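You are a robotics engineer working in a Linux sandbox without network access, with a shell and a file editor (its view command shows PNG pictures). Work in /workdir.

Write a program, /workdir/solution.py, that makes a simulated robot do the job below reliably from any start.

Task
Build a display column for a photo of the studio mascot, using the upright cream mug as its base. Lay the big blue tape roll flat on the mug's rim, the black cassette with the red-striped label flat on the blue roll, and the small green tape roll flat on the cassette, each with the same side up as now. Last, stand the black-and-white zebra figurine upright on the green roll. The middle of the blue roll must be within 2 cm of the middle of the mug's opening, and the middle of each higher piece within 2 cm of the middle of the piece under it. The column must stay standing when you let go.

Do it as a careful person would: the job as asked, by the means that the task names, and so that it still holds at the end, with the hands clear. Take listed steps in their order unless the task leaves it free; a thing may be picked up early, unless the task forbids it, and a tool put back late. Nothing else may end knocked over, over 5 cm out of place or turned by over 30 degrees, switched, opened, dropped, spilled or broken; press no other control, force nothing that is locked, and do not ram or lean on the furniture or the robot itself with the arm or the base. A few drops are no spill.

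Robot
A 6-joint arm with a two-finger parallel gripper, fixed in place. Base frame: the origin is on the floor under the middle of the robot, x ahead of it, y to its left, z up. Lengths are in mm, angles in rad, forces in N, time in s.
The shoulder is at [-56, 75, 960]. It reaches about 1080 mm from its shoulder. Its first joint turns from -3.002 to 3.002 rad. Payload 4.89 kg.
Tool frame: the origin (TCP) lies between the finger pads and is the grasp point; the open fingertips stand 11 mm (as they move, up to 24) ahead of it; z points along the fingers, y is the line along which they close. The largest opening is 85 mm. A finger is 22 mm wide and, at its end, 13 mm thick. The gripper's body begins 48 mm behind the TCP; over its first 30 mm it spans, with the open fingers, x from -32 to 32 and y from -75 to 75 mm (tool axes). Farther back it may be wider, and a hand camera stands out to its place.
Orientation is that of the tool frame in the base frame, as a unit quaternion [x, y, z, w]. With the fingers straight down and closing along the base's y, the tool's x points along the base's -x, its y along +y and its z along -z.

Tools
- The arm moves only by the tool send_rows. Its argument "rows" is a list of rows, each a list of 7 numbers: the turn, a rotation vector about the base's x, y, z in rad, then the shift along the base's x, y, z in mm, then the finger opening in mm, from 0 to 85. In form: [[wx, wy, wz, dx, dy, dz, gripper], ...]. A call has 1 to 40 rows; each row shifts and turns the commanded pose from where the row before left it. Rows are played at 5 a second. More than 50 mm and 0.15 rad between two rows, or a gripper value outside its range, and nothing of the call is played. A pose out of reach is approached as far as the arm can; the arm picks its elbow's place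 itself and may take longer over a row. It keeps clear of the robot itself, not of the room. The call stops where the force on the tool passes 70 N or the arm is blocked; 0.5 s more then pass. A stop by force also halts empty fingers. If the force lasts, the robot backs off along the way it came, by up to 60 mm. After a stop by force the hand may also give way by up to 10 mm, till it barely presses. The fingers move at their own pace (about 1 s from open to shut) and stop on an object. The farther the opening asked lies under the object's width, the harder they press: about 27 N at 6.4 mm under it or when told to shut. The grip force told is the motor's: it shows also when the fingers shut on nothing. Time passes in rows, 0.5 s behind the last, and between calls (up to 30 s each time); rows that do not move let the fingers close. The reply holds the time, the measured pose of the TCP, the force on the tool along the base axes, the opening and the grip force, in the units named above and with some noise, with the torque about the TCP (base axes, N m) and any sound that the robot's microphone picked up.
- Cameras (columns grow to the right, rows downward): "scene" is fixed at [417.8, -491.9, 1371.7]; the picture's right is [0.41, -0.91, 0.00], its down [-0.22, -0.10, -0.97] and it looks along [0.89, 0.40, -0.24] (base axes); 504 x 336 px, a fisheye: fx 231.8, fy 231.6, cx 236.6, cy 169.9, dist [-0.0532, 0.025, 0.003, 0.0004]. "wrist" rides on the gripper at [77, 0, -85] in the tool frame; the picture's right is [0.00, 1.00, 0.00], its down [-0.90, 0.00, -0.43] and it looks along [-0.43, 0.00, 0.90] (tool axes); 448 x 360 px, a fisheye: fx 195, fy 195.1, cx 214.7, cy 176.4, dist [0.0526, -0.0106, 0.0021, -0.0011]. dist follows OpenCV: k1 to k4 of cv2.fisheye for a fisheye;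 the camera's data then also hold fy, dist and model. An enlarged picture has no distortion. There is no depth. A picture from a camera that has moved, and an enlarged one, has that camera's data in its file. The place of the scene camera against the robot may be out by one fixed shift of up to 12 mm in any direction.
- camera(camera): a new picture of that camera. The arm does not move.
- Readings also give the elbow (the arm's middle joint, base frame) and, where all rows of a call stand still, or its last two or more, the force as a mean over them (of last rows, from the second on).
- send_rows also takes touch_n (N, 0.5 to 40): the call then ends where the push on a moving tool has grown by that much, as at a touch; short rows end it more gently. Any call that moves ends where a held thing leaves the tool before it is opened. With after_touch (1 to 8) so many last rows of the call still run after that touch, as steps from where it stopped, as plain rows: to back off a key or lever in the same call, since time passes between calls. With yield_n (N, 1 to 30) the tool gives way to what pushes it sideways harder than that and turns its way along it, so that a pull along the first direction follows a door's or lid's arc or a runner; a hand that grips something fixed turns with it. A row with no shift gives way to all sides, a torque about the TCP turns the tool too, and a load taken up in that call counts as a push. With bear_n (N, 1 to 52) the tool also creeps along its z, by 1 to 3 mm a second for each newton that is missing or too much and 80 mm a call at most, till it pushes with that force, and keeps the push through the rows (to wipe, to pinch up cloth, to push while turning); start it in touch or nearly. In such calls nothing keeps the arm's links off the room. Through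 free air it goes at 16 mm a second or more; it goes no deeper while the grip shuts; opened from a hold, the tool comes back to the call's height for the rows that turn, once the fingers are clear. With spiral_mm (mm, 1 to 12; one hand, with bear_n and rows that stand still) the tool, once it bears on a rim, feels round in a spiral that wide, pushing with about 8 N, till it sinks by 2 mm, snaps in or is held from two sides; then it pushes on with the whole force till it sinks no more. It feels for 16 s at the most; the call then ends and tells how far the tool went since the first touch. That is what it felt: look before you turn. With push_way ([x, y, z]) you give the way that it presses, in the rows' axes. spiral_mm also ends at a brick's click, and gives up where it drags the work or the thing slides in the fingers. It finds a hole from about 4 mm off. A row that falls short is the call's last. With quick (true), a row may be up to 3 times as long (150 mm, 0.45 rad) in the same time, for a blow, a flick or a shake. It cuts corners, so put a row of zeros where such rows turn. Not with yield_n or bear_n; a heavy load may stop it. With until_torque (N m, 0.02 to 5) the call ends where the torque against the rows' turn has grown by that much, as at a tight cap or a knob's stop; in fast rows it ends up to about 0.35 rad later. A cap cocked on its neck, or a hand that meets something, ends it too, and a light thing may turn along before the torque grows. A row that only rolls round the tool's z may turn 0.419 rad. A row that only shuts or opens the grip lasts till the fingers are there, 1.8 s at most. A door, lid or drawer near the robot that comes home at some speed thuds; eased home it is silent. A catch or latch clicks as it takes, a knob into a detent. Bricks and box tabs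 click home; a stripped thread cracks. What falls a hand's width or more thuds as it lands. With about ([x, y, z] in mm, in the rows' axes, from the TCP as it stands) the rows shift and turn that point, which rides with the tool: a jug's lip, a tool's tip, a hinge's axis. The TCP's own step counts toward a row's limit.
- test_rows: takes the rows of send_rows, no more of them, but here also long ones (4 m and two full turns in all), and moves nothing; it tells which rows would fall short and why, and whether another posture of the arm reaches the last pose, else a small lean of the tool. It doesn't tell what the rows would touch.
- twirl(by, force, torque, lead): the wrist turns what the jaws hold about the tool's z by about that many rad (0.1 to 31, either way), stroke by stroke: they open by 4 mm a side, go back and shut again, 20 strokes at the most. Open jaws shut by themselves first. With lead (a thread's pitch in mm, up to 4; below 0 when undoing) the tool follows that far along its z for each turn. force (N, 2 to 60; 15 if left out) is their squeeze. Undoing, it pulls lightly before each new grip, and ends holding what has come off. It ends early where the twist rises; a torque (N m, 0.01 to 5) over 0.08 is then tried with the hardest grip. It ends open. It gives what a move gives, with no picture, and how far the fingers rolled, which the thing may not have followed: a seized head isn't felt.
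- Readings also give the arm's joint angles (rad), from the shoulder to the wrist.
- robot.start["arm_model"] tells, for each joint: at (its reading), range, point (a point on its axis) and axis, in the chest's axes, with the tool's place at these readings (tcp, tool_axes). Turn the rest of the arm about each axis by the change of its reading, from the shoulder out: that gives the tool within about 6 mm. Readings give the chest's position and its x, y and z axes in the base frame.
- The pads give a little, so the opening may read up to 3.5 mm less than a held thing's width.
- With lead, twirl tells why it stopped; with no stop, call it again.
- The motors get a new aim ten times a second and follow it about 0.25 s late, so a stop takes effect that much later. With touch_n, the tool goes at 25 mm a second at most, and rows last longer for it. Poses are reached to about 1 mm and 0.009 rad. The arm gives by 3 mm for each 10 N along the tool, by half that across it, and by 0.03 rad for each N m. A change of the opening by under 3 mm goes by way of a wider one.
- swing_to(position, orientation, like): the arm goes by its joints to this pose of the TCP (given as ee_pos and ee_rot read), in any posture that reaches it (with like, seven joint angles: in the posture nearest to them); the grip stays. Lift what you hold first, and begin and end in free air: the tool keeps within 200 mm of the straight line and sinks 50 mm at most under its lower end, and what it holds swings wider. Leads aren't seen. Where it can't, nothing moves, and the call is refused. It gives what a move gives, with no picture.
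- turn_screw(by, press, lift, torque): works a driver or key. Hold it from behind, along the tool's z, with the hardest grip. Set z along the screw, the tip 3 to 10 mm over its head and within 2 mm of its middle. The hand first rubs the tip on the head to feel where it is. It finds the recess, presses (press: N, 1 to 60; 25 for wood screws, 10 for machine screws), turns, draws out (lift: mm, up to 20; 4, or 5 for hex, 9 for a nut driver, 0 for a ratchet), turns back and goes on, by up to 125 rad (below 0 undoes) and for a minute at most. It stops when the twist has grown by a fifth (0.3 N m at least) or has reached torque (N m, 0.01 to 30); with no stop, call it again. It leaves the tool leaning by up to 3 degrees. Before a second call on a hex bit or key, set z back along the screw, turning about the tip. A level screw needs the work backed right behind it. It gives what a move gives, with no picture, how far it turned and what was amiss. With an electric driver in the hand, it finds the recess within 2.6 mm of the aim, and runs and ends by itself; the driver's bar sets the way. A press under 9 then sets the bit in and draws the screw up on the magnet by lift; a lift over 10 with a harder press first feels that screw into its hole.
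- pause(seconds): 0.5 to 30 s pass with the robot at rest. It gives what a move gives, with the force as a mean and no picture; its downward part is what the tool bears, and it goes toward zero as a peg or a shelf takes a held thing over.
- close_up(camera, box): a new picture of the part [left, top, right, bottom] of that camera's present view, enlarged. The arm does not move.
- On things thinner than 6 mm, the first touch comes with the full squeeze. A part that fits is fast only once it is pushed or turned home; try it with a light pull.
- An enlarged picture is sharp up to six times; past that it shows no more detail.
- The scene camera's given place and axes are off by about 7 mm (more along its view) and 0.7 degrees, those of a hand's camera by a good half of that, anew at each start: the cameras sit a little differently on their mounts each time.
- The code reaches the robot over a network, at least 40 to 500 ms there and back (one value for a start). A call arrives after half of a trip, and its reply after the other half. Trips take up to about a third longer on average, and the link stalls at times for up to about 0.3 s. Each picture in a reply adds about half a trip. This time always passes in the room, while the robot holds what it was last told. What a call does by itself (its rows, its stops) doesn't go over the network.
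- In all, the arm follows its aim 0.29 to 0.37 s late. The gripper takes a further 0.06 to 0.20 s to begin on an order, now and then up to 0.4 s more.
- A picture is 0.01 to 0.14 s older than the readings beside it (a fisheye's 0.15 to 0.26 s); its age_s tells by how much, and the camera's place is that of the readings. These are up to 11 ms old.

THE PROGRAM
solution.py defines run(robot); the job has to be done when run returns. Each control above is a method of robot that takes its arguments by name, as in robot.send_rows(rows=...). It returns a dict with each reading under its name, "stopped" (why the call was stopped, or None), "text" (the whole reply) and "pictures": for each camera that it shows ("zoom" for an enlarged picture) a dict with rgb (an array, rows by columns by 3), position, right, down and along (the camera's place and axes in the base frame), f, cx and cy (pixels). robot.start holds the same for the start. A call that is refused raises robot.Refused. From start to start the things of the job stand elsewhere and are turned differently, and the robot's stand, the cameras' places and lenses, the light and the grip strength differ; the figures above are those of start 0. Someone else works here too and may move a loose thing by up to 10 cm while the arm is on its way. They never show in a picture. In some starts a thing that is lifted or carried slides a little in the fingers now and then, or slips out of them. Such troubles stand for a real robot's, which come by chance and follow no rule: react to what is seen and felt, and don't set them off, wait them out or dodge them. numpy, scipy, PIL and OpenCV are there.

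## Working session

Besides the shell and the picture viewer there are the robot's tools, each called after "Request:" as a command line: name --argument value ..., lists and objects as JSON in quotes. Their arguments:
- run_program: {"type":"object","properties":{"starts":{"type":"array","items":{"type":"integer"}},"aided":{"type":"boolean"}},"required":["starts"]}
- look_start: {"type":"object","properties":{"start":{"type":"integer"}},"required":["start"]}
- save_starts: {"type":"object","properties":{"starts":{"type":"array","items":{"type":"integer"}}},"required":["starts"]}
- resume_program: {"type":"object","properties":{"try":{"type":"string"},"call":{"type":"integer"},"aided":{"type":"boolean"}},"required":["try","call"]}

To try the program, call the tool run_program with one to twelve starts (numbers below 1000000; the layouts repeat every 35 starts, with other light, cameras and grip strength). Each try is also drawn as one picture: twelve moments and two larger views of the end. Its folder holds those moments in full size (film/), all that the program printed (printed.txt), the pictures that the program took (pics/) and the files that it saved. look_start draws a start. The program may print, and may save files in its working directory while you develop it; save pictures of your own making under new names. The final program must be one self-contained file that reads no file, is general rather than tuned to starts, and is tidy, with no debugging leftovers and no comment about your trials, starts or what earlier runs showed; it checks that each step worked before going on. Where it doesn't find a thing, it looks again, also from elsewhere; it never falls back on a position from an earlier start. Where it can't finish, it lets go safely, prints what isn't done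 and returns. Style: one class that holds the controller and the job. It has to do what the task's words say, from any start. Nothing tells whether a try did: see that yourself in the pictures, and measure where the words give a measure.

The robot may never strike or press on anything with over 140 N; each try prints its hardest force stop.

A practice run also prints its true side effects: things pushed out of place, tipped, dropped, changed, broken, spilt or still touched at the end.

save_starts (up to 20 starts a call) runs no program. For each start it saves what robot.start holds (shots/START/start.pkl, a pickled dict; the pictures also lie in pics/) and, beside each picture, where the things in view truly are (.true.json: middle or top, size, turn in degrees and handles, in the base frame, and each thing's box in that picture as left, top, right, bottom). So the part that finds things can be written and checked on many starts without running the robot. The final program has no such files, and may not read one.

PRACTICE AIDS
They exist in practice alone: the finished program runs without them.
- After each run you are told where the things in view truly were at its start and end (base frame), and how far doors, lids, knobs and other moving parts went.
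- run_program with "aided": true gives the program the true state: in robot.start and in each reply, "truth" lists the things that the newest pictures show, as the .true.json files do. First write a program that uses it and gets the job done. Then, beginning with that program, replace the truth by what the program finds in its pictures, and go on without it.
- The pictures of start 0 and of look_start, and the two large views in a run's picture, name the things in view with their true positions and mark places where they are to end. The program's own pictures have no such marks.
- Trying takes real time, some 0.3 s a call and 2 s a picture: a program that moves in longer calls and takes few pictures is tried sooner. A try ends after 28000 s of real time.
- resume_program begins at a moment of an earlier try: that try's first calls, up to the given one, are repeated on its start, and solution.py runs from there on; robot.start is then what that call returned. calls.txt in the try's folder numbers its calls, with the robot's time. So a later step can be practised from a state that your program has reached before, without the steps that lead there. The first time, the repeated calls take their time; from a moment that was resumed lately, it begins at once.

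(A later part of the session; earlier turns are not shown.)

```bash
cd /workdir; cat src/00_head.py src/10_geometry.py src/20_motion.py
```

```text
"""Builds the mascot column: blue roll, cassette, green roll and zebra, stacked on the mug.

The hand camera finds the desk and the things on it. Every move is checked beforehand against a box
model of the furniture, every piece is measured again in the fingers, set down by touch and looked at.
Lengths are in mm and angles in rad. Poses are 4 x 4 matrices in the base frame.
"""
import functools
import itertools

import cv2
import numpy as np
from scipy.ndimage import gaussian_filter1d
from scipy.optimize import least_squares
from scipy.sparse.csgraph import dijkstra
from scipy.spatial.transform import Rotation

UP = np.array([0.0, 0.0, 1.0])
DESK_TOP = 800.0
TOLERANCE = {"blue roll": 6, "cassette": 6, "green roll": 6, "zebra": 8.5}  # how far off its seat it may be left
HOVER = {"blue roll": 14, "cassette": 14, "green roll": 14, "zebra": 28}  # how far over its seat it is measured again
NO_WAY = "no free way"

# The furniture in the desk's own frame (origin under its front left corner, x to the back, y to the left):
# middle x, y, length, width, turn in degrees, foot, top.
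FURNITURE = {
    "wall": (825, -1250, 50, 3800, 0, 0, 2500),
    "desk": (350, -800, 700, 1600, 0, 770, 800),
    "piano": (110, -930, 280, 1210, 0, 660, 745),
    "shelf": (480, -725, 380, 1450, 0, 953, 972),
    "left post": (482, -9, 375, 18, 0, 800, 953),
    "middle post": (520, -500, 300, 30, 0, 800, 953),
    "rack": (585, -262, 170, 485, 0, 800, 930),
    "preamps": (502, -1205, 335, 450, 0, 800, 953),
    "recorder": (238, -67, 104, 100, -78, 800, 896),
    "interface": (281, -538, 164, 170, -91, 800, 860),
    "controller": (300, -805, 220, 340, 0, 800, 905),
    "keyboard": (130, -839, 115, 422, 0, 800, 817),
    "trackball": (162, -1135, 245, 100, 0, 800, 858),
    "synth": (215, -1428, 190, 445, 0, 800, 885),
    "synth keys": (62, -1428, 115, 445, 0, 800, 850),
    "left block": (442, -131, 397, 260, -62, 972, 1064),
    "left speaker": (487, -130, 330, 246, -68, 1064, 1304),
    "left top speaker": (453, -121, 382, 220, -64, 1304, 1519),
    "right block": (507, -1336, 397, 260, 62, 972, 1064),
    "right speaker": (540, -1410, 330, 246, 58, 1064, 1304),
    "right top speaker": (505, -1400, 390, 230, 60, 1304, 1519),
    "screen": (472, -748, 55, 652, 0, 1025, 1470),
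    "shelf clutter": (470, -730, 280, 470, 0, 972, 1005),
    "direct box": (327, -1040, 124, 76, -95, 972, 1013),
    "side table": (-675, -1950, 1350, 600, 0, 720, 750),
    "lamp shade": (240, 490, 150, 280, 0, 1170, 1360),
    "lamp pole": (260, 583, 40, 40, 0, 0, 1300),
}

# The robot's own mast and the room in which its head turns, as prisms in the base frame: middle, half sizes, corner radius.
MAST = [((-97, -168, 1100), (0, 0, 400), 28.0), ((-97, -168, 1525), (0, 0, 53), 96.0)]

# The things as prisms in their own frames (origin in the middle of the foot): middle, half sizes, corner radius.
SOLIDS = {
    "mug": [((0, 0, 47.5), (0, 0, 47.5), 39.0), ((0, 0, 52), (0, 0, 36), 77.0)],
    "blue roll": [((0, 0, 12.5), (0, 0, 12.5), 56.0)],
    "cassette": [((0, 0, 4.5), (50, 32, 4.5), 0.0)],
    "green roll": [((0, 0, 9.5), (0, 0, 9.5), 31.0)],
    "zebra": [((0, 0, 22), (2, 0, 22), 23.0), ((12, 0, 65), (24, 2, 22), 12.0)],
}
HEIGHT = {"mug": 95, "blue roll": 25, "cassette": 9, "green roll": 19, "zebra": 87}
ORDER = list(HEIGHT)
TURN_STEP = {"cassette": 0.13, "zebra": 0.17}  # for the search of things that are not round

# A fit is believed if more than this share of the marks in view, and more than this number, lie on their edges.
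GOOD_FIT = {"mug": (0.55, 19), "blue roll": (0.55, 20), "cassette": (0.67, 38), "green roll": (0.55, 15),
            "zebra": (0.65, 35)}

# The cassette turned over in its place, about its long axis and about its short one.
UPTURNED = np.array([[[side, 0, 0, 0], [0, -side, 0, 0], [0, 0, -1, 8.7], [0, 0, 0, 1]] for side in (1, -1)])

# The zebra stands on the origin and faces along x. Its neck's sections (z, middle x, radius), its head's
# (x, middle z, radius), and their stripes: the width, then points as degrees round and mm along.
NECK = [(0, 0.5, 23.2), (13.6, 0.8, 21.9), (27.3, -1.4, 17.9), (41, -3, 15.1), (52.7, -3.9, 12.4), (62.4, -3.9, 7.8)]
HEAD = [(2, 56, 13.2), (9.7, 54.6, 14.9), (17.5, 52.8, 14.6), (25.4, 48.3, 12.2), (33.2, 42.6, 9.6)]
ZEBRA_BALLS = np.array([(x, 0, z, r) for z, x, r in NECK] + [(x, 0, z, r) for x, z, r in HEAD] + [(38, 0, 40, 12)])
NECK_STRIPES = [
    (3.4, [(0, 19.5), (15, 21), (27, 26.3), (33, 32.2), (38, 39)]),
    (2.2, [(0, 9.2), (20, 10.7), (38, 16.6), (52, 24.4), (60, 34), (65, 47)]),
    (2.9, [(25, 2.8), (50, 9.7), (70, 17.5), (84, 28.3), (96, 42), (104, 55.5)]),
    (2.4, [(56, 2.8), (80, 13.1), (101, 25.3), (118, 37), (133, 49.7), (150, 54.6)]),
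    (3.2, [(80, 2.8), (100, 11.7), (120, 21), (142, 29.7), (162, 34.6)]),
    (2.4, [(100, 2.4), (120, 9.7), (140, 16.1), (165, 21)]),
    (3.2, [(130, 2.8), (145, 6.3), (160, 8.7), (180, 9.2)]),
]
HEAD_STRIPES = [
    (2.2, [(0, 8.8), (60, 8.8), (95, 7.8), (130, 7.8)]),
    (2.2, [(0, 15.3), (160, 15.3)]),
    (2.0, [(0, 22), (70, 22.1), (140, 23.4), (180, 24.9)]),
    (1.8, [(0, 26.8), (70, 27.8), (120, 31.2)]),
]

# In the desk's frame: the lamp's bulb, and where things may lie (x range, y range, height).
LAMP = (235, 425, 1244)
FREE_DESK = ((10, 480), (-640, -10), DESK_TOP)
BOX_TOP = ((280, 376), (-1110, -970), 1013)
SHELF_TOP = ((300, 480), (-1220, -930), 972)

# Weights on the logs of red, green and blue. Each gives about 1 across an edge out of such a colour.
BRIGHT, BLUE, GREEN, RED, PALE = np.array([[0.4, 0.4, 0.4], [-0.6, 0, 0.6], [-0.8, 1.6, -0.8], [1.4, -1.4, 0], [-2, 0, 2]])

# How far a fit may move a pose: shifts and turns along its own axes, or along the tool's for a held piece.
ON_TABLE = np.array([15, 15, 0, 0, 0, 0.2])
LOOSE = np.array([6, 6, 6, 0.1, 0.1, 0.1])
IN_HAND = np.array([3, 1.5, 3, 0.03, 0.1, 0.03])
SMALL_SLIDE, LARGE_SLIDE = (4, 0.5, 4, 0.02, 0.1, 0.02), (11, 1.5, 11, 0.14, 0.35, 0.14)
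MOUNT_SPREAD = np.array([3, 3, 4, 0.006, 0.006, 0.006])

# The arm: upper arm, forearm, the wrist's offset beside the arm's plane, wrist link, wrist to TCP.
UPPER_ARM, FOREARM, WRIST_SIDE, WRIST_LINK, HAND_LENGTH = 425.0, 392.0, 134.0, 100.0, 242.1
REACH = 1118  # from the shoulder to the farthest thing that the fingertips can still grip


class ColumnBuilder:
    def __init__(self, robot):
        self.robot = robot
        self.reading = robot.start
        model = robot.start["arm_model"]
        self.base = np.add(model["point"][0], robot.start["chest position"])
        self.limits = np.delete(model["range"], 2, axis=0)
        self.mount = np.linalg.inv(self.tool()) @ self.camera_pose(robot.start["pictures"]["wrist"])
        self.mount_error = np.zeros(6)
        self.grip = 85.0
        self.desk = None
        self.places = {}
        self.column = ["mug"]
        self.held = None
        self.width = 0.0
        self.marks = self.make_marks()
        self.random = np.random.default_rng(0)

    # ---- Geometry

    @staticmethod
    def frame(position, turn=0.0):
        """Level poses, turned about the vertical."""
        pose = np.tile(np.eye(4), np.broadcast_shapes(np.shape(position)[:-1], np.shape(turn)) + (1, 1))
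        pose[..., 0, 0] = pose[..., 1, 1] = np.cos(turn)
        pose[..., 1, 0], pose[..., 0, 1], pose[..., :3, 3] = np.sin(turn), -np.sin(turn), position
        return pose

    @staticmethod
    def grid(*axes):
        """Every combination of the values, a row each."""
        return np.stack(np.meshgrid(*axes, indexing="ij"), -1).reshape(-1, len(axes)).astype(float)

    @staticmethod
    def turn_of(pose):
        return np.arctan2(pose[1, 0], pose[0, 0])

    @staticmethod
    def apply(pose, points):
        return np.asarray(points) @ np.swapaxes(pose[..., :3, :3], -1, -2) + (
            pose[..., :3, 3] if pose.ndim == 2 else pose[..., None, :3, 3])

    @staticmethod
    def nudge(six):
        """The pose for a shift and a rotation vector."""
        pose = np.tile(np.eye(4), six.shape[:-1] + (1, 1))
        pose[..., :3, :3], pose[..., :3, 3] = Rotation.from_rotvec(six[..., 3:]).as_matrix(), six[..., :3]
        return pose

    @staticmethod
    def shifted(pose, by):
        pose = pose.copy()
        pose[..., :3, 3] += by
        return pose

    @staticmethod
    def hand_pose(position, heading, tilt):
        """Fingers down, leaning by tilt towards heading; they close along a level line across that heading."""
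        heading, tilt = np.broadcast_arrays(heading, tilt)
        pose = np.zeros(heading.shape + (4, 4))
        pose[..., :3, 1] = np.stack([-np.sin(heading), np.cos(heading), 0 * tilt], -1)
        pose[..., :3, 2] = np.stack([np.sin(tilt) * np.cos(heading), np.sin(tilt) * np.sin(heading), -np.cos(tilt)], -1)
        pose[..., :3, 0] = np.cross(pose[..., :3, 1], pose[..., :3, 2])
        pose[..., :3, 3], pose[..., 3, 3] = position, 1
        return pose

    def tool(self):
        pose = np.eye(4)
        pose[:3, :3], pose[:3, 3] = Rotation.from_quat(self.reading["ee_rot"]).as_matrix(), self.reading["ee_pos"]
        return pose

    def joints(self):
        return np.delete(self.reading["joint angles"], 2)

    # ---- The arm's shape and its clearance

    def forward(self, joints):
        """Tool poses and the centres of balls that cover the arm, for an array of joint angles."""
        swing, lift, bend, pitch, side, roll = np.moveaxis(joints, -1, 0)[..., None]
        ahead = np.concatenate([np.cos(swing), np.sin(swing), 0 * swing], -1)
        beside = np.cross(UP, ahead)
        elbow = self.base + UPPER_ARM * (np.sin(lift) * ahead + np.cos(lift) * UP)
        wrist = elbow + FOREARM * (np.sin(lift + bend) * ahead + np.cos(lift + bend) * UP)
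        lean = lift + bend - pitch
        link = np.cos(lean) * ahead - np.sin(lean) * UP
        z = np.sin(side) * np.cross(link, -beside) + np.cos(side) * beside
        x = -np.cos(roll) * link - np.sin(roll) * np.cross(z, link)
        knuckle = wrist + WRIST_SIDE * beside
        root = knuckle + WRIST_LINK * link
        pose = np.zeros(joints.shape[:-1] + (4, 4))
        pose[..., :3, :] = np.stack([x, np.cross(z, x), z, root + HAND_LENGTH * z], -1)
        pose[..., 3, 3] = 1
        balls = [(self.base + 138 * beside + k * (elbow - self.base), 68) for k in np.linspace(0, 1, 7)]
        balls += [(elbow + k * beside, 68) for k in (0, 70, 165)]
        balls += [(elbow + 7 * beside + k * (wrist - elbow), 46) for k in np.linspace(0.15, 1, 10)]
        balls += [(wrist + k * beside, 46) for k in (-25, 40, 70, 100)]
        balls += [(knuckle + k * link, 45) for k in (-32, 0, 33, 66)]
        balls += [(root + k * z, 43) for k in (-36, -10, 15, 40, 65, 90, 115)]
        return pose, np.stack([b[0] for b in balls], -2), np.array([b[1] for b in balls])

    def inverse(self, poses, posture=1):
        """Joint angles for an array of tool poses, and which poses can be reached. The elbow is up.
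        In posture -1 the wrist is flipped, so that it lies above a leaning hand."""
        x, z = poses[..., :3, 0], poses[..., :3, 2]
        root = poses[..., :3, 3] - HAND_LENGTH * z - self.base
        radius = np.maximum(np.hypot(root[..., 0], root[..., 1]), WRIST_SIDE)
        swing = np.arctan2(root[..., 1], root[..., 0]) - np.arcsin(WRIST_SIDE / radius)
        ahead = np.stack([np.cos(swing), np.sin(swing), 0 * swing], -1)
        beside = np.cross(UP, ahead)
        side = posture * np.arccos(np.clip(np.sum(z * beside, -1), -0.999, 0.999))
        link = np.cross(z, beside) / np.sin(side)[..., None]
        wrist = root - WRIST_LINK * link
        out, high = np.sum(wrist * ahead, -1), wrist[..., 2]
        cosine = (out ** 2 + high ** 2 - UPPER_ARM ** 2 - FOREARM ** 2) / (2 * UPPER_ARM * FOREARM)
        bend = np.arccos(np.clip(cosine, -1, 1))
        lift = np.arctan2(out, high) - np.arctan2(FOREARM * np.sin(bend), UPPER_ARM + FOREARM * np.cos(bend))
        pitch = lift + bend - np.arctan2(-link[..., 2], np.sum(link * ahead, -1))
        roll = np.arctan2(-np.sum(x * np.cross(z, link), -1), -np.sum(x * link, -1))
        joints = np.stack([swing, lift, bend, pitch, side, roll], -1)
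        within = np.all((joints > self.limits[:, 0] + 0.04) & (joints < self.limits[:, 1] - 0.04), -1)
        return joints, within & (np.abs(np.sin(side)) > 0.35) & (radius > 230)

    @staticmethod
    def tip_length(opening):
        """How far the fingertips stand ahead of the TCP."""
        return np.sqrt(57.15 ** 2 - (opening / 2 - 5.1) ** 2) - 32.6

    def hand_parts(self, opening, spacing=10):
        """Points on the surface of each part of the hand, in the tool's frame. The first four are the fingertips."""
        def box(*spans):
            grid = self.grid(*[np.linspace(low, high, int(abs(high - low) / spacing) + 2) for low, high in spans])
            return grid[np.any(np.isclose(grid[..., None], spans), axis=(1, 2))]

        def link(section, start, end):
            return np.concatenate([section + [0, *joint] for joint in np.linspace(start, end, 5)])

        half, tip = opening / 2, self.tip_length(opening)
        ball = box((-8, 8), (-8, 8), (-8, 8))
        ball *= 8 / np.linalg.norm(ball, axis=1, keepdims=True)
        side = [box((-11, 11), (half, half + 7.5), (tip - 37, tip)),
                box((-11, 11), (half + 7.5, half + 13), (tip - 37, tip - 5)),
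                box((-12, 12), (half, half + 28), (tip - 56, tip - 39)),
                link(ball, (33, -81), (half + 29, tip - 35 - opening / 8)),
                link(box((-20, 20), (-7, 7), (-7, 7)), (13, -81), (half + 5, tip - 44))]
        angles, z = self.grid(np.arange(24) * np.pi / 12, (-128, -113, -98)).T
        collar = np.stack([53 * np.cos(angles), 53 * np.sin(angles), z], -1)
        camera = self.apply(self.mount, box((-17, 17), (-15, 15), (-30, 0)))
        return [part * [1, sign, 1] for part in side for sign in (1, -1)] + [
            box((-22, 22), (-38, 38), (-100, -46)), box((-54, 32), (-18, 18), (-123, -78)), collar,
            box((38, 75), (-8, 8), (-128, -105)), camera]

    def obstacles(self, without=()):
        """Upright prisms with rounded corners: pose, half sizes, corner radius."""
        found = [(self.desk @ self.frame([x, y, (foot + top) / 2], np.radians(turn)),
                  np.array([length, width, top - foot]) / 2, 0.0)
                 for name, (x, y, length, width, turn, foot, top) in FURNITURE.items() if name not in without]
        for name, pose in self.places.items():
            if name not in without:
                found += self.prisms(SOLIDS[name], pose)
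        return found

    def prisms(self, solids, pose):
        return [(pose @ self.frame(middle), np.array(half, float), radius) for middle, half, radius in solids]

    def gap(self, points, radii, obstacles, enough):
        """For each set of balls, the smallest distance to an obstacle; no more than enough."""
        middle = (points.min(-2) + points.max(-2)) / 2
        bound = (np.linalg.norm(points - middle[:, None], axis=-1) + radii).max(-1)
        smallest = np.full(len(points), float(enough))

        def distance(at, pose, half, radius):
            local = np.abs((at - pose[:3, 3]) @ pose[:3, :3]) - half
            flat = np.hypot(np.maximum(local[..., 0], 0), np.maximum(local[..., 1], 0)) - radius
            flat += np.minimum(np.maximum(local[..., 0], local[..., 1]), 0)
            return (np.hypot(np.maximum(flat, 0), np.maximum(local[..., 2], 0))
                    + np.minimum(np.maximum(flat, local[..., 2]), 0))

        for obstacle in obstacles:
            near = distance(middle, *obstacle) - bound < smallest
            if near.any():
                smallest[near] = np.minimum(smallest[near], (distance(points[near], *obstacle) - radii).min(-1))
        return smallest

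    def landing(self, name, pose):
        """Where a thing that falls straight down from a pose comes to lie flat, with the same side up."""
        under = [other for other in self.column if ORDER.index(other) < ORDER.index(name)]
        solids = self.obstacles(ORDER)
        for other in under:
            solids += self.prisms(SOLIDS[other][:1], self.places[other])
        heights = np.arange(round(self.span(name, pose)[0]) + 8, DESK_TOP - 1, -1)
        drop = self.grid([pose[0, 3]], [pose[1, 3]], heights)
        height = drop[self.gap(drop[:, None], 0, solids, 1) < 0.5, 2].max(initial=DESK_TOP)
        level = self.frame([*pose[:2, 3], height], self.turn_of(pose))
        return level @ UPTURNED[0] if self.is_upturned(name, pose) else level

    def radius(self, name):
        return np.linalg.norm(self.outline(name)[:, :2], axis=1).max()

    def span(self, name, pose):
        """The heights of a thing's lowest and highest points."""
        heights = self.apply(pose, self.outline(name))[:, 2]
        return heights.min(), heights.max()

    @staticmethod
    def is_askew(pose):
        return abs(pose[2, 2]) < 0.993

    @staticmethod
    def is_upturned(name, pose):
        return name == "cassette" and pose[2, 2] < -0.2

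    def apart(self, name, first, second):
        """How far apart two poses of a thing are; a round thing's turn does not count."""
        points = self.outline(name) if name in TURN_STEP else np.zeros((1, 3))
        return np.linalg.norm(self.apply(first - second, points), axis=1).max()

    def clearance(self, joints, opening=None, touched=(), enough=40, laden=True):
        """Room around the arm, the hand and what it holds, for each row of joint angles. The fingertips and the
        held piece may meet the things named as touched, and the hand may close round the first of these.
        Room to the mast counts threefold, since the robot keeps clear of that by itself."""
        poses, balls, radii = self.forward(joints)
        parts = self.hand_parts(self.grip if opening is None else opening, 15)
        tips = parts[:4] + ([self.apply(self.held[1], self.outline(self.held[0]))] if self.held and laden else [])
        return np.min([3 * self.gap(balls, radii.max(), self.prisms(MAST, np.eye(4)), enough),
                       self.gap(balls, radii, self.obstacles(), enough),
                       self.gap(self.apply(poses, np.concatenate(parts[4:])), 0, self.obstacles(touched[:1]), enough),
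                       self.gap(self.apply(poses, np.concatenate(tips)), 0, self.obstacles(touched), enough)], 0)

    @staticmethod
    def outline(name, margin=0, levels=(-1, 1)):
        """Points around the feet and the tops of a thing's solids, in its own frame."""
        angles = np.linspace(0, 2 * np.pi, 24, endpoint=False) + 0.1
        round_ = np.stack([np.cos(angles), np.sin(angles), 0 * angles], -1)
        square = np.clip(2 * round_, -1, 1)
        return np.concatenate([middle + (square + level * UP) * half + (radius + margin) * round_ for level in levels
                               for middle, half, radius in SOLIDS[name][:1 if name == "mug" else 2]])

    # ---- Moving

    def send(self, poses, settle=2, **options):
        """Leads the tool from where it is through poses, a row each. Returns why it was stopped, if it was."""
        poses = [self.tool(), *poses]
        rows = [[*Rotation.from_matrix(b[:3, :3] @ a[:3, :3].T).as_rotvec().tolist(),
                 *(b - a)[:3, 3].tolist(), self.grip] for a, b in zip(poses, poses[1:])]
        rows += [[0, 0, 0, 0, 0, 0, self.grip]] * settle
        for first in range(0, len(rows), 40):
            self.reading = self.robot.send_rows(rows=rows[first:first + 40], **options)
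            if self.held and self.reading["opening"] < 0.4 * self.width:
                name = self.held[0]
                self.held, self.places[name] = None, self.landing(name, self.tool() @ self.held[1])
                raise InterruptedError(f"the {name} slipped out of the fingers")
            if self.reading["stopped"]:
                return self.reading["stopped"]
            if "out of reach" in self.reading["text"] and np.linalg.norm((poses[-1] - self.tool())[:3, 3]) > 4:
                return NO_WAY
        return None

    @staticmethod
    def line(start, end, step):
        """Poses along the straight way from start (left out) to end."""
        turn = Rotation.from_matrix(end[:3, :3] @ start[:3, :3].T).as_rotvec()
        count = int(max(np.linalg.norm((end - start)[:3, 3]) / step, np.linalg.norm(turn) * 300 / step)) + 1
        shares = np.linspace(0, 1, count + 1)[1:]
        poses = start + shares[:, None, None] * (end - start)
        poses[:, :3, :3] = Rotation.from_rotvec(shares[:, None] * turn).as_matrix() @ start[:3, :3]
        return poses

    def slide(self, pose, step=15, exact=False, **options):
        """A straight move; if exact, what is missed is made up for."""
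        stopped = self.send(self.line(self.tool(), pose, step), **options)
        for _ in range(3 if exact else 0):
            if stopped or np.linalg.norm((pose - self.tool())[:3, 3]) < 0.7:
                break
            stopped = self.send(self.line(self.tool(), pose, step), **options)
        return stopped

    def set_grip(self, opening):
        self.grip = float(opening)
        self.send([], settle=3)

    def joint_line(self, start, end, step):
        """Joint angles from start (left out) to end, about step mm apart at the tool."""
        poses = self.forward(np.linspace(start, end, 33))[0]
        shift = np.linalg.norm(np.diff(poses[:, :3, 3], axis=0), axis=1)
        turn = Rotation.from_matrix(poses[1:, :3, :3] @ np.swapaxes(poses[:-1, :3, :3], 1, 2)).magnitude()
        count = int(32 * max(shift.max(), 270 * turn.max()) / step) + 1
        return np.linspace(start, end, count + 1)[1:]

    def route(self, start, goal, margin=28):
        """Joint-space waypoints from start to goal that keep the margin, or what the two ends allow near them."""
        nodes = np.array([start, goal])
        ends, end_room = self.forward(nodes)[0][:, :3, 3], self.clearance(nodes) - 2

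        def roomy(joints):
            places = self.forward(joints)[0][:, :3, 3]
            needed = (end_room + 0.1 * np.linalg.norm(places[:, None] - ends, axis=-1)).min(1)
            off_base = np.linalg.norm((places - self.base)[:, :2], axis=1) > 290
            return off_base & (self.clearance(joints) >= np.minimum(margin, needed))

        @functools.cache
        def free(a, b):
            return roomy(self.joint_line(nodes[a], nodes[b], 12)).all()

        if free(0, 1):
            return [goal]
        count = 1200
        shares = self.random.uniform(-0.5, 1.5, (count, 1)).clip(0, 1).repeat(6, 1)
        shares[::3, 0] = self.random.uniform(0, 1, count // 3)
        offsets = self.random.uniform(30, 330, (count, 1)) * self.random.uniform([-1, -0.6, -0.1], [0.1, 0.6, 1], (count, 3))
        poses = self.shifted(self.forward(start + shares * (goal - start))[0], offsets @ self.desk[:3, :3].T)
        vias, reached = self.inverse(poses, np.sign(goal[4]))
        nodes = np.concatenate([nodes, vias[reached][roomy(vias[reached])]])
        costs = np.sum(((nodes[:, None] - nodes) * [6, 5, 3, 2, 2, 1]) ** 2, -1) + 0.1
        for _ in range(40):
            towards_goal = dijkstra(costs, indices=1, return_predecessors=True)[1]
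            path = [0]
            while path[-1] != 1:
                path.append(towards_goal[path[-1]])
            blocked = [step for step in itertools.pairwise(path) if not free(*step)]
            if not blocked:
                short = [0]
                while short[-1] != 1:
                    short.append(next(node for node in reversed(path) if free(short[-1], node)))
                return list(nodes[short[1:]])
            for a, b in blocked:
                costs[a, b] = costs[b, a] = 1e9
        return None

    def lookout(self, heading):
        """A tool pose high up, near the robot and clear of its mast, from which the camera sees along a heading."""
        bearing = np.clip(heading, -0.75, 0.6)
        return self.hand_pose(self.base + [390 * np.cos(bearing), 390 * np.sin(bearing), 340], heading, 0.3)

    def travel(self, pose, posture=1):
        """Goes through free air to a pose. Returns why it did not get there, if it did not."""
        if np.sign(self.joints()[4]) != posture:
            stopped = self.flip_wrist(posture)
            if stopped:
                return stopped
        goal, reached = self.inverse(pose, posture)
        return self.drive(goal) if reached else NO_WAY

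    def drive(self, goal):
        """Goes through free air to joint angles of the same posture. Returns why it did not, if it did not."""
        waypoints = self.route(self.joints(), goal)
        if waypoints is None:
            return NO_WAY
        way = np.concatenate([self.joint_line(a, b, 36) for a, b in itertools.pairwise([self.joints(), *waypoints])])
        return self.send(self.forward(way)[0], settle=3)

    def flip_wrist(self, posture):
        """Takes the wrist into its other posture, high above the desk. Returns why it did not, if it did not."""
        ways = []
        for heading in (0, -0.3, 0.3, -0.6):
            plain = self.inverse(self.lookout(heading))[0]
            ways.append(self.joint_line(*[np.array([*plain[:3], -0.6, -plain[4], 0]), plain][::posture], 36))
        way = max(ways, key=lambda way: self.clearance(way, enough=100).min())
        if self.clearance(way).min() < 30:
            return NO_WAY
        before, after = way[way[:, 4] * posture < -0.3], way[way[:, 4] * posture > 0.3]
        return (self.drive(before[0]) or self.send(self.forward(before[1:])[0]) or self.swing(after[0])
                or self.send(self.forward(after[1:])[0]))

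    def swing(self, joints):
        pose = self.forward(joints)[0]
        self.reading = self.robot.swing_to(position=pose[:3, 3].tolist(), like=np.insert(joints, 2, 0).tolist(),
                                           orientation=Rotation.from_matrix(pose[:3, :3]).as_quat().tolist())
        return self.reading["stopped"]

    def rank(self, ways, costs, opening=None, touched=(), least=4, posture=1):
        """Sorts ways (rows of tool poses) by their cost, the room along them and the arm's travel to them.
        Returns the numbers and the costs of those that can be reached with the least room.
        A held piece is taken to stay in the hand for the first two poses of a way."""
        joints, reached = self.inverse(ways, posture)
        numbers = np.flatnonzero(reached.all(1))
        room = np.full(len(ways), 35.0)
        for k in reversed(range(ways.shape[1])):
            if len(numbers):
                here = self.clearance(joints[numbers, k], opening, touched, 35, laden=k < 2)
                room[numbers] = np.minimum(room[numbers], here)
                numbers = numbers[room[numbers] >= least]
        first = joints[numbers, 0]
        costs = (costs[numbers] + 20 / room[numbers] + 0.12 * np.linalg.norm(first - self.joints(), axis=1)
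                 + 0.15 * np.maximum(np.abs(first[:, 5]) - 1.6, 0) + np.maximum(0.6 - first[:, 2], 0))
        return numbers[costs.argsort()], np.sort(costs)

    def go_to_any(self, poses, posture=1):
        """Goes to the first of the poses to which there is a way, and returns its number."""
        for number, pose in enumerate(poses[:8]):
            stopped = self.travel(pose, posture)
            if not stopped:
                return number
            if stopped != NO_WAY:
                raise InterruptedError(f"the arm was stopped on its way: {stopped}")
        return None
```

```bash
cd /workdir; cat src/30_camera.py src/40_marks.py src/50_finding.py
```

```text
    # ---- Pictures

    @staticmethod
    def camera_pose(picture):
        pose = np.eye(4)
        pose[:3] = np.column_stack([picture[key] for key in ("right", "down", "along", "position")])
        return pose

    def eye(self, picture, mount_error=None):
        """Where the hand camera truly was for a picture."""
        return self.camera_pose(picture) @ self.nudge(self.mount_error if mount_error is None else mount_error)

    @staticmethod
    def lens(picture, seen):
        """Pixels of points given in the camera's frame."""
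        flat, depth = seen[..., :2], seen[..., 2:]
        if picture.get("model") == "fisheye":
            radius = np.linalg.norm(flat, axis=-1, keepdims=True) + 1e-9
            angle = np.arctan2(radius, depth)
            flat = flat * (angle / radius * np.polyval(np.float32([*picture["dist"][::-1], 1]), angle ** 2))
        else:
            flat = flat / np.maximum(depth, 1e-3)
        return flat * np.float32([picture["f"], picture.get("fy", picture["f"])]) + np.float32(
            [picture["cx"], picture["cy"]])

    def project(self, picture, points, mount_error=None):
        return self.lens(picture, self.apply(np.linalg.inv(self.eye(picture, mount_error)), points))

    @staticmethod
    def sample(image, pixels):
        flat = np.clip(pixels, -50, 2000).astype(np.float32).reshape(len(pixels), -1, 2)
        return cv2.remap(image, flat, None, cv2.INTER_LINEAR).reshape(pixels.shape[:-1] + image.shape[2:])

    def prepare(self, picture):
        """Adds a picture's colours as floats and a mask of what is neither the hand nor the lens's rim."""
        height, width = picture["rgb"].shape[:2]
        clear = np.ones((height, width), np.float32)
        if picture.get("model") == "fisheye":
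            rows, columns = np.indices((height, width))
            clear[np.hypot(columns - picture["cx"], rows - picture["cy"]) > 1.13 * picture["f"]] = 0
        to_camera = np.linalg.inv(self.mount @ self.nudge(self.mount_error))
        for part in self.hand_parts(np.clip(self.reading["opening"], 0, 85))[:11]:
            seen = self.apply(to_camera, part)
            pixels = np.clip(self.lens(picture, seen[seen[:, 2] > 8]), -5000, 5000)
            cv2.fillConvexPoly(clear, cv2.convexHull(pixels.astype(np.int32)), 0)
        grow = 2 * int(picture["f"] * 0.015) + 1
        return dict(picture, colour=picture["rgb"] + np.float32(12), clear=cv2.erode(clear, np.ones((grow, grow))))

    def look(self):
        return self.prepare(self.robot.camera(camera="wrist")["pictures"]["wrist"])

    def look_closely(self, points):
        """An enlarged picture that holds the points."""
        wide = self.robot.start["pictures"]["wrist"]
        eye = self.tool() @ self.mount @ self.nudge(self.mount_error)
        pixels = self.lens(wide, self.apply(np.linalg.inv(eye), points))
        size = np.array(wide["rgb"].shape[1::-1])
        half = np.clip(np.ptp(pixels, axis=0).max() / 2 + 4, 36, 150)
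        middle = np.clip((pixels.min(0) + pixels.max(0)) / 2, half, size - half)
        box = np.concatenate([middle - half, middle + half]).round().astype(int).tolist()
        return self.prepare(self.robot.close_up(camera="wrist", box=box)["pictures"]["zoom"])

    # ---- What the things look like

    def make_marks(self):
        """Points on each thing's colour edges, in its own frame. A mark has six rows: its place, the way along
        the edge, the way out across it, the normals of two faces (it shows where just one of them does) and
        the weights of the colour that lies inside."""
        def ring(radius, count):
            angles = np.arange(count) * 2 * np.pi / count
            out = np.stack([np.cos(angles), np.sin(angles), 0 * angles], -1)
            return radius * out, out

        def path(corners, spacing):
            """Points along a line through corners; outside is on its right."""
            points, out = [], []
            for a, b in zip(np.insert(corners[:-1], 2, 0, axis=1), np.insert(corners[1:], 2, 0, axis=1)):
                length = np.linalg.norm(b - a)
                count = max(int(length / spacing), 1)
                points += [a + (b - a) * (k + 0.5) / count for k in range(count)]
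                out += [np.cross(b - a, UP) / length] * count
            return np.array(points), np.array(out)

        def marks(*rows):
            return np.stack(np.broadcast_arrays(*rows), 1)

        def flat(shape, height, colour):
            points, out = shape
            return marks(points + height * UP, np.cross(UP, out), out, UP, 0 * UP, colour)

        def brim(shape, height, face, colour):
            points, out = shape
            return marks(points + height * UP, np.cross(UP, out), (out + face) / 2 ** 0.5, face, out, colour)

        def walled(shape, height, colour):
            return [brim(shape, height, UP, colour), brim(shape, 0, -UP, colour)]

        def oblong(half, low, high, spacing):
            return path([(-half, low), (half, low), (half, high), (-half, high), (-half, low)], spacing)

        def stripes(sections, table, axes):
            along, middle, radius = np.transpose(sections)
            for (width, corners), side in itertools.product(table, (1, -1)):
                angle, at = (np.interp(np.linspace(0, len(corners) - 1, 200), range(len(corners)), values)
                             for values in np.transpose(corners))
                normal = np.stack([np.cos(np.radians(angle)), side * np.sin(np.radians(angle)), 0 * at], -1)
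                points = np.interp(at, along, radius)[:, None] * normal + np.stack(
                    [np.interp(at, along, middle), 0 * at, at], -1)
                way = np.gradient(points, axis=0)
                steps = np.linalg.norm(way, axis=1)
                some = np.searchsorted(steps.cumsum(), np.arange(2, steps.sum(), 6))
                points, way, normal = (rows[some][:, axes] for rows in (points, way / steps[:, None], normal + 0.2 * UP))
                for out in (np.cross(way, normal), np.cross(normal, way)):
                    yield marks(points + width / 2 * out, way, 0.6 * out, normal, 0 * UP, -BRIGHT)

        mouth, shell = ring(35.5, 20), oblong(49.8, -31.8, 31.6, 7.8)
        keyboard = path([(80, -629), (67, -1050), (179, -1054), (192, -627), (80, -629)], 40)
        found = {
            "desk": [flat(path([(170, 0), (0, 0), (0, -320)], 14), DESK_TOP, 2 * BRIGHT), flat(keyboard, 812, PALE),
                     flat(path([(200, -462), (197, -615)], 20), DESK_TOP, -BRIGHT),
                     flat(path([(214, -630), (208, -970)], 60), DESK_TOP, -BRIGHT)],
            "mug": [*walled(ring(39.4, 56), 94, PALE), brim((mouth[0], -mouth[1]), 94.5, UP, 2 * BRIGHT)],
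            "blue roll": [*walled(ring(56, 48), 25, BLUE), flat(ring(41, 40), 25, -BLUE)],
            "cassette": [brim(shell, 8.7, UP, 0.35 * PALE - BRIGHT), brim(shell, 0, -UP, 0.65 * PALE - 0.75 * BRIGHT),
                         flat(oblong(45.2, 15.2, 29.7, 6), 8.7, BRIGHT),
                         flat(oblong(45.2, -14.7, -2.5, 4), 8.7, RED + BRIGHT)],
            "green roll": [*walled(ring(31, 40), 19, GREEN), flat(ring(20.2, 24), 19, -GREEN)],
            "zebra": [*stripes(NECK, NECK_STRIPES, [0, 1, 2]), *stripes(HEAD, HEAD_STRIPES, [2, 1, 0])],
        }
        return {name: np.concatenate(parts) for name, parts in found.items()}

    # ---- Finding things

    def showing(self, marks, picture, poses):
        """Which of a thing's marks face the camera, for each of its poses."""
        eyes = np.einsum("...i,...ij", self.eye(picture)[:3, 3] - poses[..., :3, 3], poses[..., :3, :3])
        first, second = (eyes @ marks[:, k].T - np.sum(marks[:, k] * marks[:, 0], -1) for k in (3, 4))
        grazing = 0.25 * np.linalg.norm(eyes - marks[:, 0].mean(0), axis=-1, keepdims=True) * ~marks[:, 4].any(-1)
        return (first > grazing) != (second > 0)

    def hidden(self, eye, points, without, by_held=True):
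        """Which points lie behind the furniture, another thing or what the hand holds."""
        obstacles = self.obstacles(without) if self.desk is not None else []
        if by_held and self.held and self.held[0] not in without:
            obstacles += self.prisms(SOLIDS[self.held[0]], self.tool() @ self.held[1])
        rays = points[:, None] + np.linspace(0.17, 1, 40)[:, None] ** 2 * (eye - points)[:, None]
        return self.gap(rays, 0, obstacles, 1) < 0

    def score(self, marks, picture, poses, span):
        """For each pose, how well the colours span mm to either side of the marks agree with them; 1 at best."""
        marks = marks[self.showing(marks, picture, poses[::len(poses) // 200 + 1]).any(0)]
        points = np.concatenate([marks[:, 0] - span * marks[:, 2], marks[:, 0] + span * marks[:, 2]])
        points = np.float32(np.insert(points, 3, 1, axis=1))
        to_camera = np.linalg.inv(self.eye(picture))
        distance = np.median(np.linalg.norm(self.apply(to_camera, self.apply(poses[len(poses) // 2], marks[:, 0])), axis=1))
        blur = np.clip(0.4 * span * picture["f"] / distance, 0.3, 8)
        image = np.dstack([np.log(cv2.GaussianBlur(picture["colour"], (0, 0), blur)), picture["clear"]])
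        scores = []
        for some in np.array_split(poses, len(poses) // 1500 + 1):
            seen = (np.float32(to_camera @ some)[:, :3].reshape(-1, 4) @ points.T).reshape(len(some), 3, -1)
            inside, outside = np.split(self.sample(image, self.lens(picture, seen.swapaxes(1, 2))), 2, axis=1)
            showing = self.showing(marks, picture, some)
            clear = showing & (inside[..., 3] + outside[..., 3] > 1.99)
            contrast = np.clip(np.einsum("nmk,mk->nm", (inside - outside)[..., :3], np.float32(marks[:, 5])), -0.7, 0.7)
            scores.append(np.sum(contrast * clear, 1) / (0.35 * (showing.sum(1) + clear.sum(1)) + 1))
        return np.concatenate(scores)

    def trace(self, name, picture, pose, reach):
        """Looks for each mark's edge within reach mm of where the pose puts it. Returns the marks that have one,
        the rays to their edges in the camera's frame, the size of a pixel there, and how many marks are in view."""
        eye = self.eye(picture)
        marks = self.marks[name][self.showing(self.marks[name], picture, pose)]
        under = self.column[:self.column.index(name)] if name in self.column else ()
        marks = marks[~self.hidden(eye[:3, 3], self.apply(pose, marks[:, 0]), (name, "desk", *under))]
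        if name == "zebra":
            rays = marks[:, :1] + np.linspace(0, 0.5, 30)[:, None] * (np.linalg.solve(pose, eye)[:3, 3] - marks[:, :1])
            depth = np.linalg.norm(rays[:, :, None] - ZEBRA_BALLS[:, :3], axis=-1) / ZEBRA_BALLS[:, 3]
            marks = marks[np.all(depth > 0.85, axis=(1, 2))]
        if not len(marks):
            return marks, np.zeros((0, 3)), np.zeros(0), 0
        to_camera = np.linalg.inv(eye) @ pose
        points = self.apply(to_camera, marks[:, 0])
        along, out = marks[:, 1] @ to_camera[:3, :3].T, marks[:, 2] @ to_camera[:3, :3].T
        across = np.cross(points, along)
        across *= (np.sign(np.sum(across * out, 1)) / np.linalg.norm(across, axis=1))[:, None]
        pixel = np.linalg.norm(points, axis=1) / picture["f"]
        step = max(0.5 * np.median(pixel), 0.2)
        count = int(reach / step) + 2
        offsets = np.arange(-count - 5, count + 6) * step
        spots = (points[:, None, None] + offsets[:, None, None] * across[:, None, None]
                 + np.linspace(-5, 5, 5)[:, None] * step * along[:, None, None])
        pixels = self.lens(picture, spots)
        clear = self.sample(picture["clear"], pixels).min(2)[:, 5:-5] > 0.99
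        colour = self.sample(picture["colour"], pixels).mean(2)
        change = gaussian_filter1d(colour, 2, axis=1, order=1) / (gaussian_filter1d(colour, 5, axis=1) + 1)
        slope = -6 * np.einsum("nmk,nk->nm", change, marks[:, 5])[:, 5:-5]
        peaks = (slope[:, 1:-1] > np.maximum(slope[:, :-2], slope[:, 2:])) & clear[:, 1:-1]
        worth = np.minimum(slope[:, 1:-1], 0.8) * peaks * (1 - 0.5 * (offsets[6:-6] / offsets[6]) ** 2)
        best = worth.argmax(1)
        before, peak, after = (slope[np.arange(len(marks)), best + k] for k in range(3))
        offset = offsets[6 + best] + 0.5 * step * (after - before) / np.maximum(2 * peak - before - after, 1e-6)
        found = worth.max(1) > 0.13
        return marks[found], (points + offset[:, None] * across)[found], pixel[found], np.sum(clear[:, count] | found)

    def fit(self, name, pictures, pose, freedom, reach=5, calibrate=False):
        """Moves a pose, by about freedom at most, until the marks lie on their edges. Returns it, the share of
        the marks in view that do, and their number. With calibrate, the camera's seat is fitted too."""
        spread = np.concatenate([freedom, MOUNT_SPREAD * calibrate])
        free = spread > 0
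        values = np.concatenate([np.zeros(6), self.mount_error])
        pivot = self.tool() if self.held and self.held[0] == name else self.frame(pose[:3, 3])

        def moved():
            return pivot @ self.nudge(values[:6]) @ np.linalg.solve(pivot, pose)

        def misses(scaled):
            values[free] = scaled * spread[free]
            result = []
            for picture, (marks, rays, pixel, _) in zip(pictures, traces):
                to_camera = np.linalg.inv(self.eye(picture, values[6:])) @ moved()
                normals = np.cross(rays, marks[:, 1] @ to_camera[:3, :3].T)
                miss = np.sum(self.apply(to_camera, marks[:, 0]) * normals, 1) / np.linalg.norm(normals, axis=1)
                result.append(miss / np.maximum(pixel, 0.9))
            return np.concatenate(result)

        def residuals(scaled, tolerance):
            miss = misses(scaled)
            return np.concatenate([miss / (1 + (miss / tolerance) ** 2) ** 0.375, 0.7 * scaled])

        for share in (1, 0.6, 0.35):
            traces = [self.trace(name, picture, moved(), reach * share) for picture in pictures]
            scaled = least_squares(residuals, values[free] / spread[free], args=(2 * share,), max_nfev=30).x
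            agree = int(np.sum(np.abs(misses(scaled)) < 1))
            self.mount_error = values[6:].copy()
        return moved(), agree / max(sum(trace[3] for trace in traces), 1), agree

    def search(self, name, picture, poses, span, freedom, tries=3):
        """Fits a thing from the best few of the poses. Returns the best fit."""
        if len(poses) > 6000:
            scores = self.score(self.marks[name][::len(self.marks[name]) // 28], picture, poses, span)
            poses = poses[scores.argsort()[-6000:]]
        scores = self.score(self.marks[name], picture, poses, span)
        ends = self.marks[name][::len(self.marks[name]) // 6, 0]
        fits = []
        for _ in range(tries):
            pose = poses[scores.argmax()]
            fits.append(self.fit(name, [picture], pose, freedom, reach=1.5 * span))
            scores[np.linalg.norm(self.apply(poses, ends) - self.apply(pose, ends), axis=-1).max(1) < 3 * span] = -1
        return max(fits, key=self.merit)

    @staticmethod
    def merit(fit):
        _, share, count = fit
        return share * count ** 0.5

    def sight_askew(self, name, pictures, spots):
        """Looks in pictures from several sides for a piece that leans in any way over some spots on the desk.
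        It starts from random poses and breeds the best of them."""
        count, outline, middle = 50000, self.outline(name)[::3], HEIGHT[name] / 2 * UP
        heading, turn, lean = self.random.uniform(0, 1, (3, count))
        sides = [np.eye(4), UPTURNED[0]] if name == "cassette" else [np.eye(4)]
        poses = self.hand_pose(spots.mean(0), 7 * heading, np.pi - 1.6 * lean ** 1.5)
        poses = poses @ self.frame(0 * UP, 7 * turn) @ self.random.choice(sides, count)
        poses = self.shifted(poses, self.random.normal(0, 12, (count, 3)) - poses[:, :3, :3] @ middle)
        for span in (6, 5, 4, 3, 2):
            poses = self.shifted(poses, (DESK_TOP - self.apply(poses, outline)[..., 2].min(1))[:, None] * UP)
            marks = self.marks[name][::3 if len(poses) == count else 1]
            astray = np.linalg.norm((self.apply(poses, [middle])[:, 0] - spots.mean(0))[:, :2], axis=1) / 60
            scores = np.mean([self.score(marks, picture, poses, span) for picture in pictures], 0) - astray ** 2
            best = poses[scores.argsort()[-200:]]
            poses = best.repeat(20, 0) @ self.nudge(self.random.normal(0, span * LOOSE / [14, 14, 14, 7, 7, 7], (4000, 6)))
        return max((self.fit(name, pictures, pose, LOOSE) for pose in best[-3:]), key=self.merit)

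    def sight_desk(self, picture, roll):
        """Looks for the desk about the place where the blue roll lies on it."""
        spots = self.grid(np.arange(-400, -20, 14), np.arange(40, 640, 14), [0])
        turns = self.frame(roll * [1, 1, 0], np.radians(np.arange(0, 360, 2.5)))
        poses = (turns[:, None] @ self.frame(spots)).reshape(-1, 4, 4)
        ahead = np.sum((poses[:, :3, 3] - self.base) * poses[:, :3, 0], 1)
        return self.search("desk", picture, poses[(ahead > 150) & (ahead < 800)], 12, [30, 30, 0, 0, 0, 0.1])

    def sight_roll(self, picture):
        """Looks for the blue roll at the desk's height, anywhere within reach."""
        spots = self.grid(*[np.arange(-1100, 1100, 5)] * 2, [DESK_TOP]) + self.base * [1, 1, 0]
        blue = np.log(picture["colour"]) @ BLUE
        blue = cv2.dilate(np.float32(blue > np.median(blue) + 0.3) * picture["clear"], np.ones((5, 5)))
        band = np.array([[48, 0, 25], [0, 48, 25], [-48, 0, 25], [0, -48, 25]])
        spots = spots[self.sample(blue, self.project(picture, spots.reshape(440, -1, 1, 3) + band)).sum(-1).ravel() > 1.5]
        return self.search("blue roll", picture, self.frame(spots), 4, ON_TABLE) if len(spots) else (None, 0, 0)
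```

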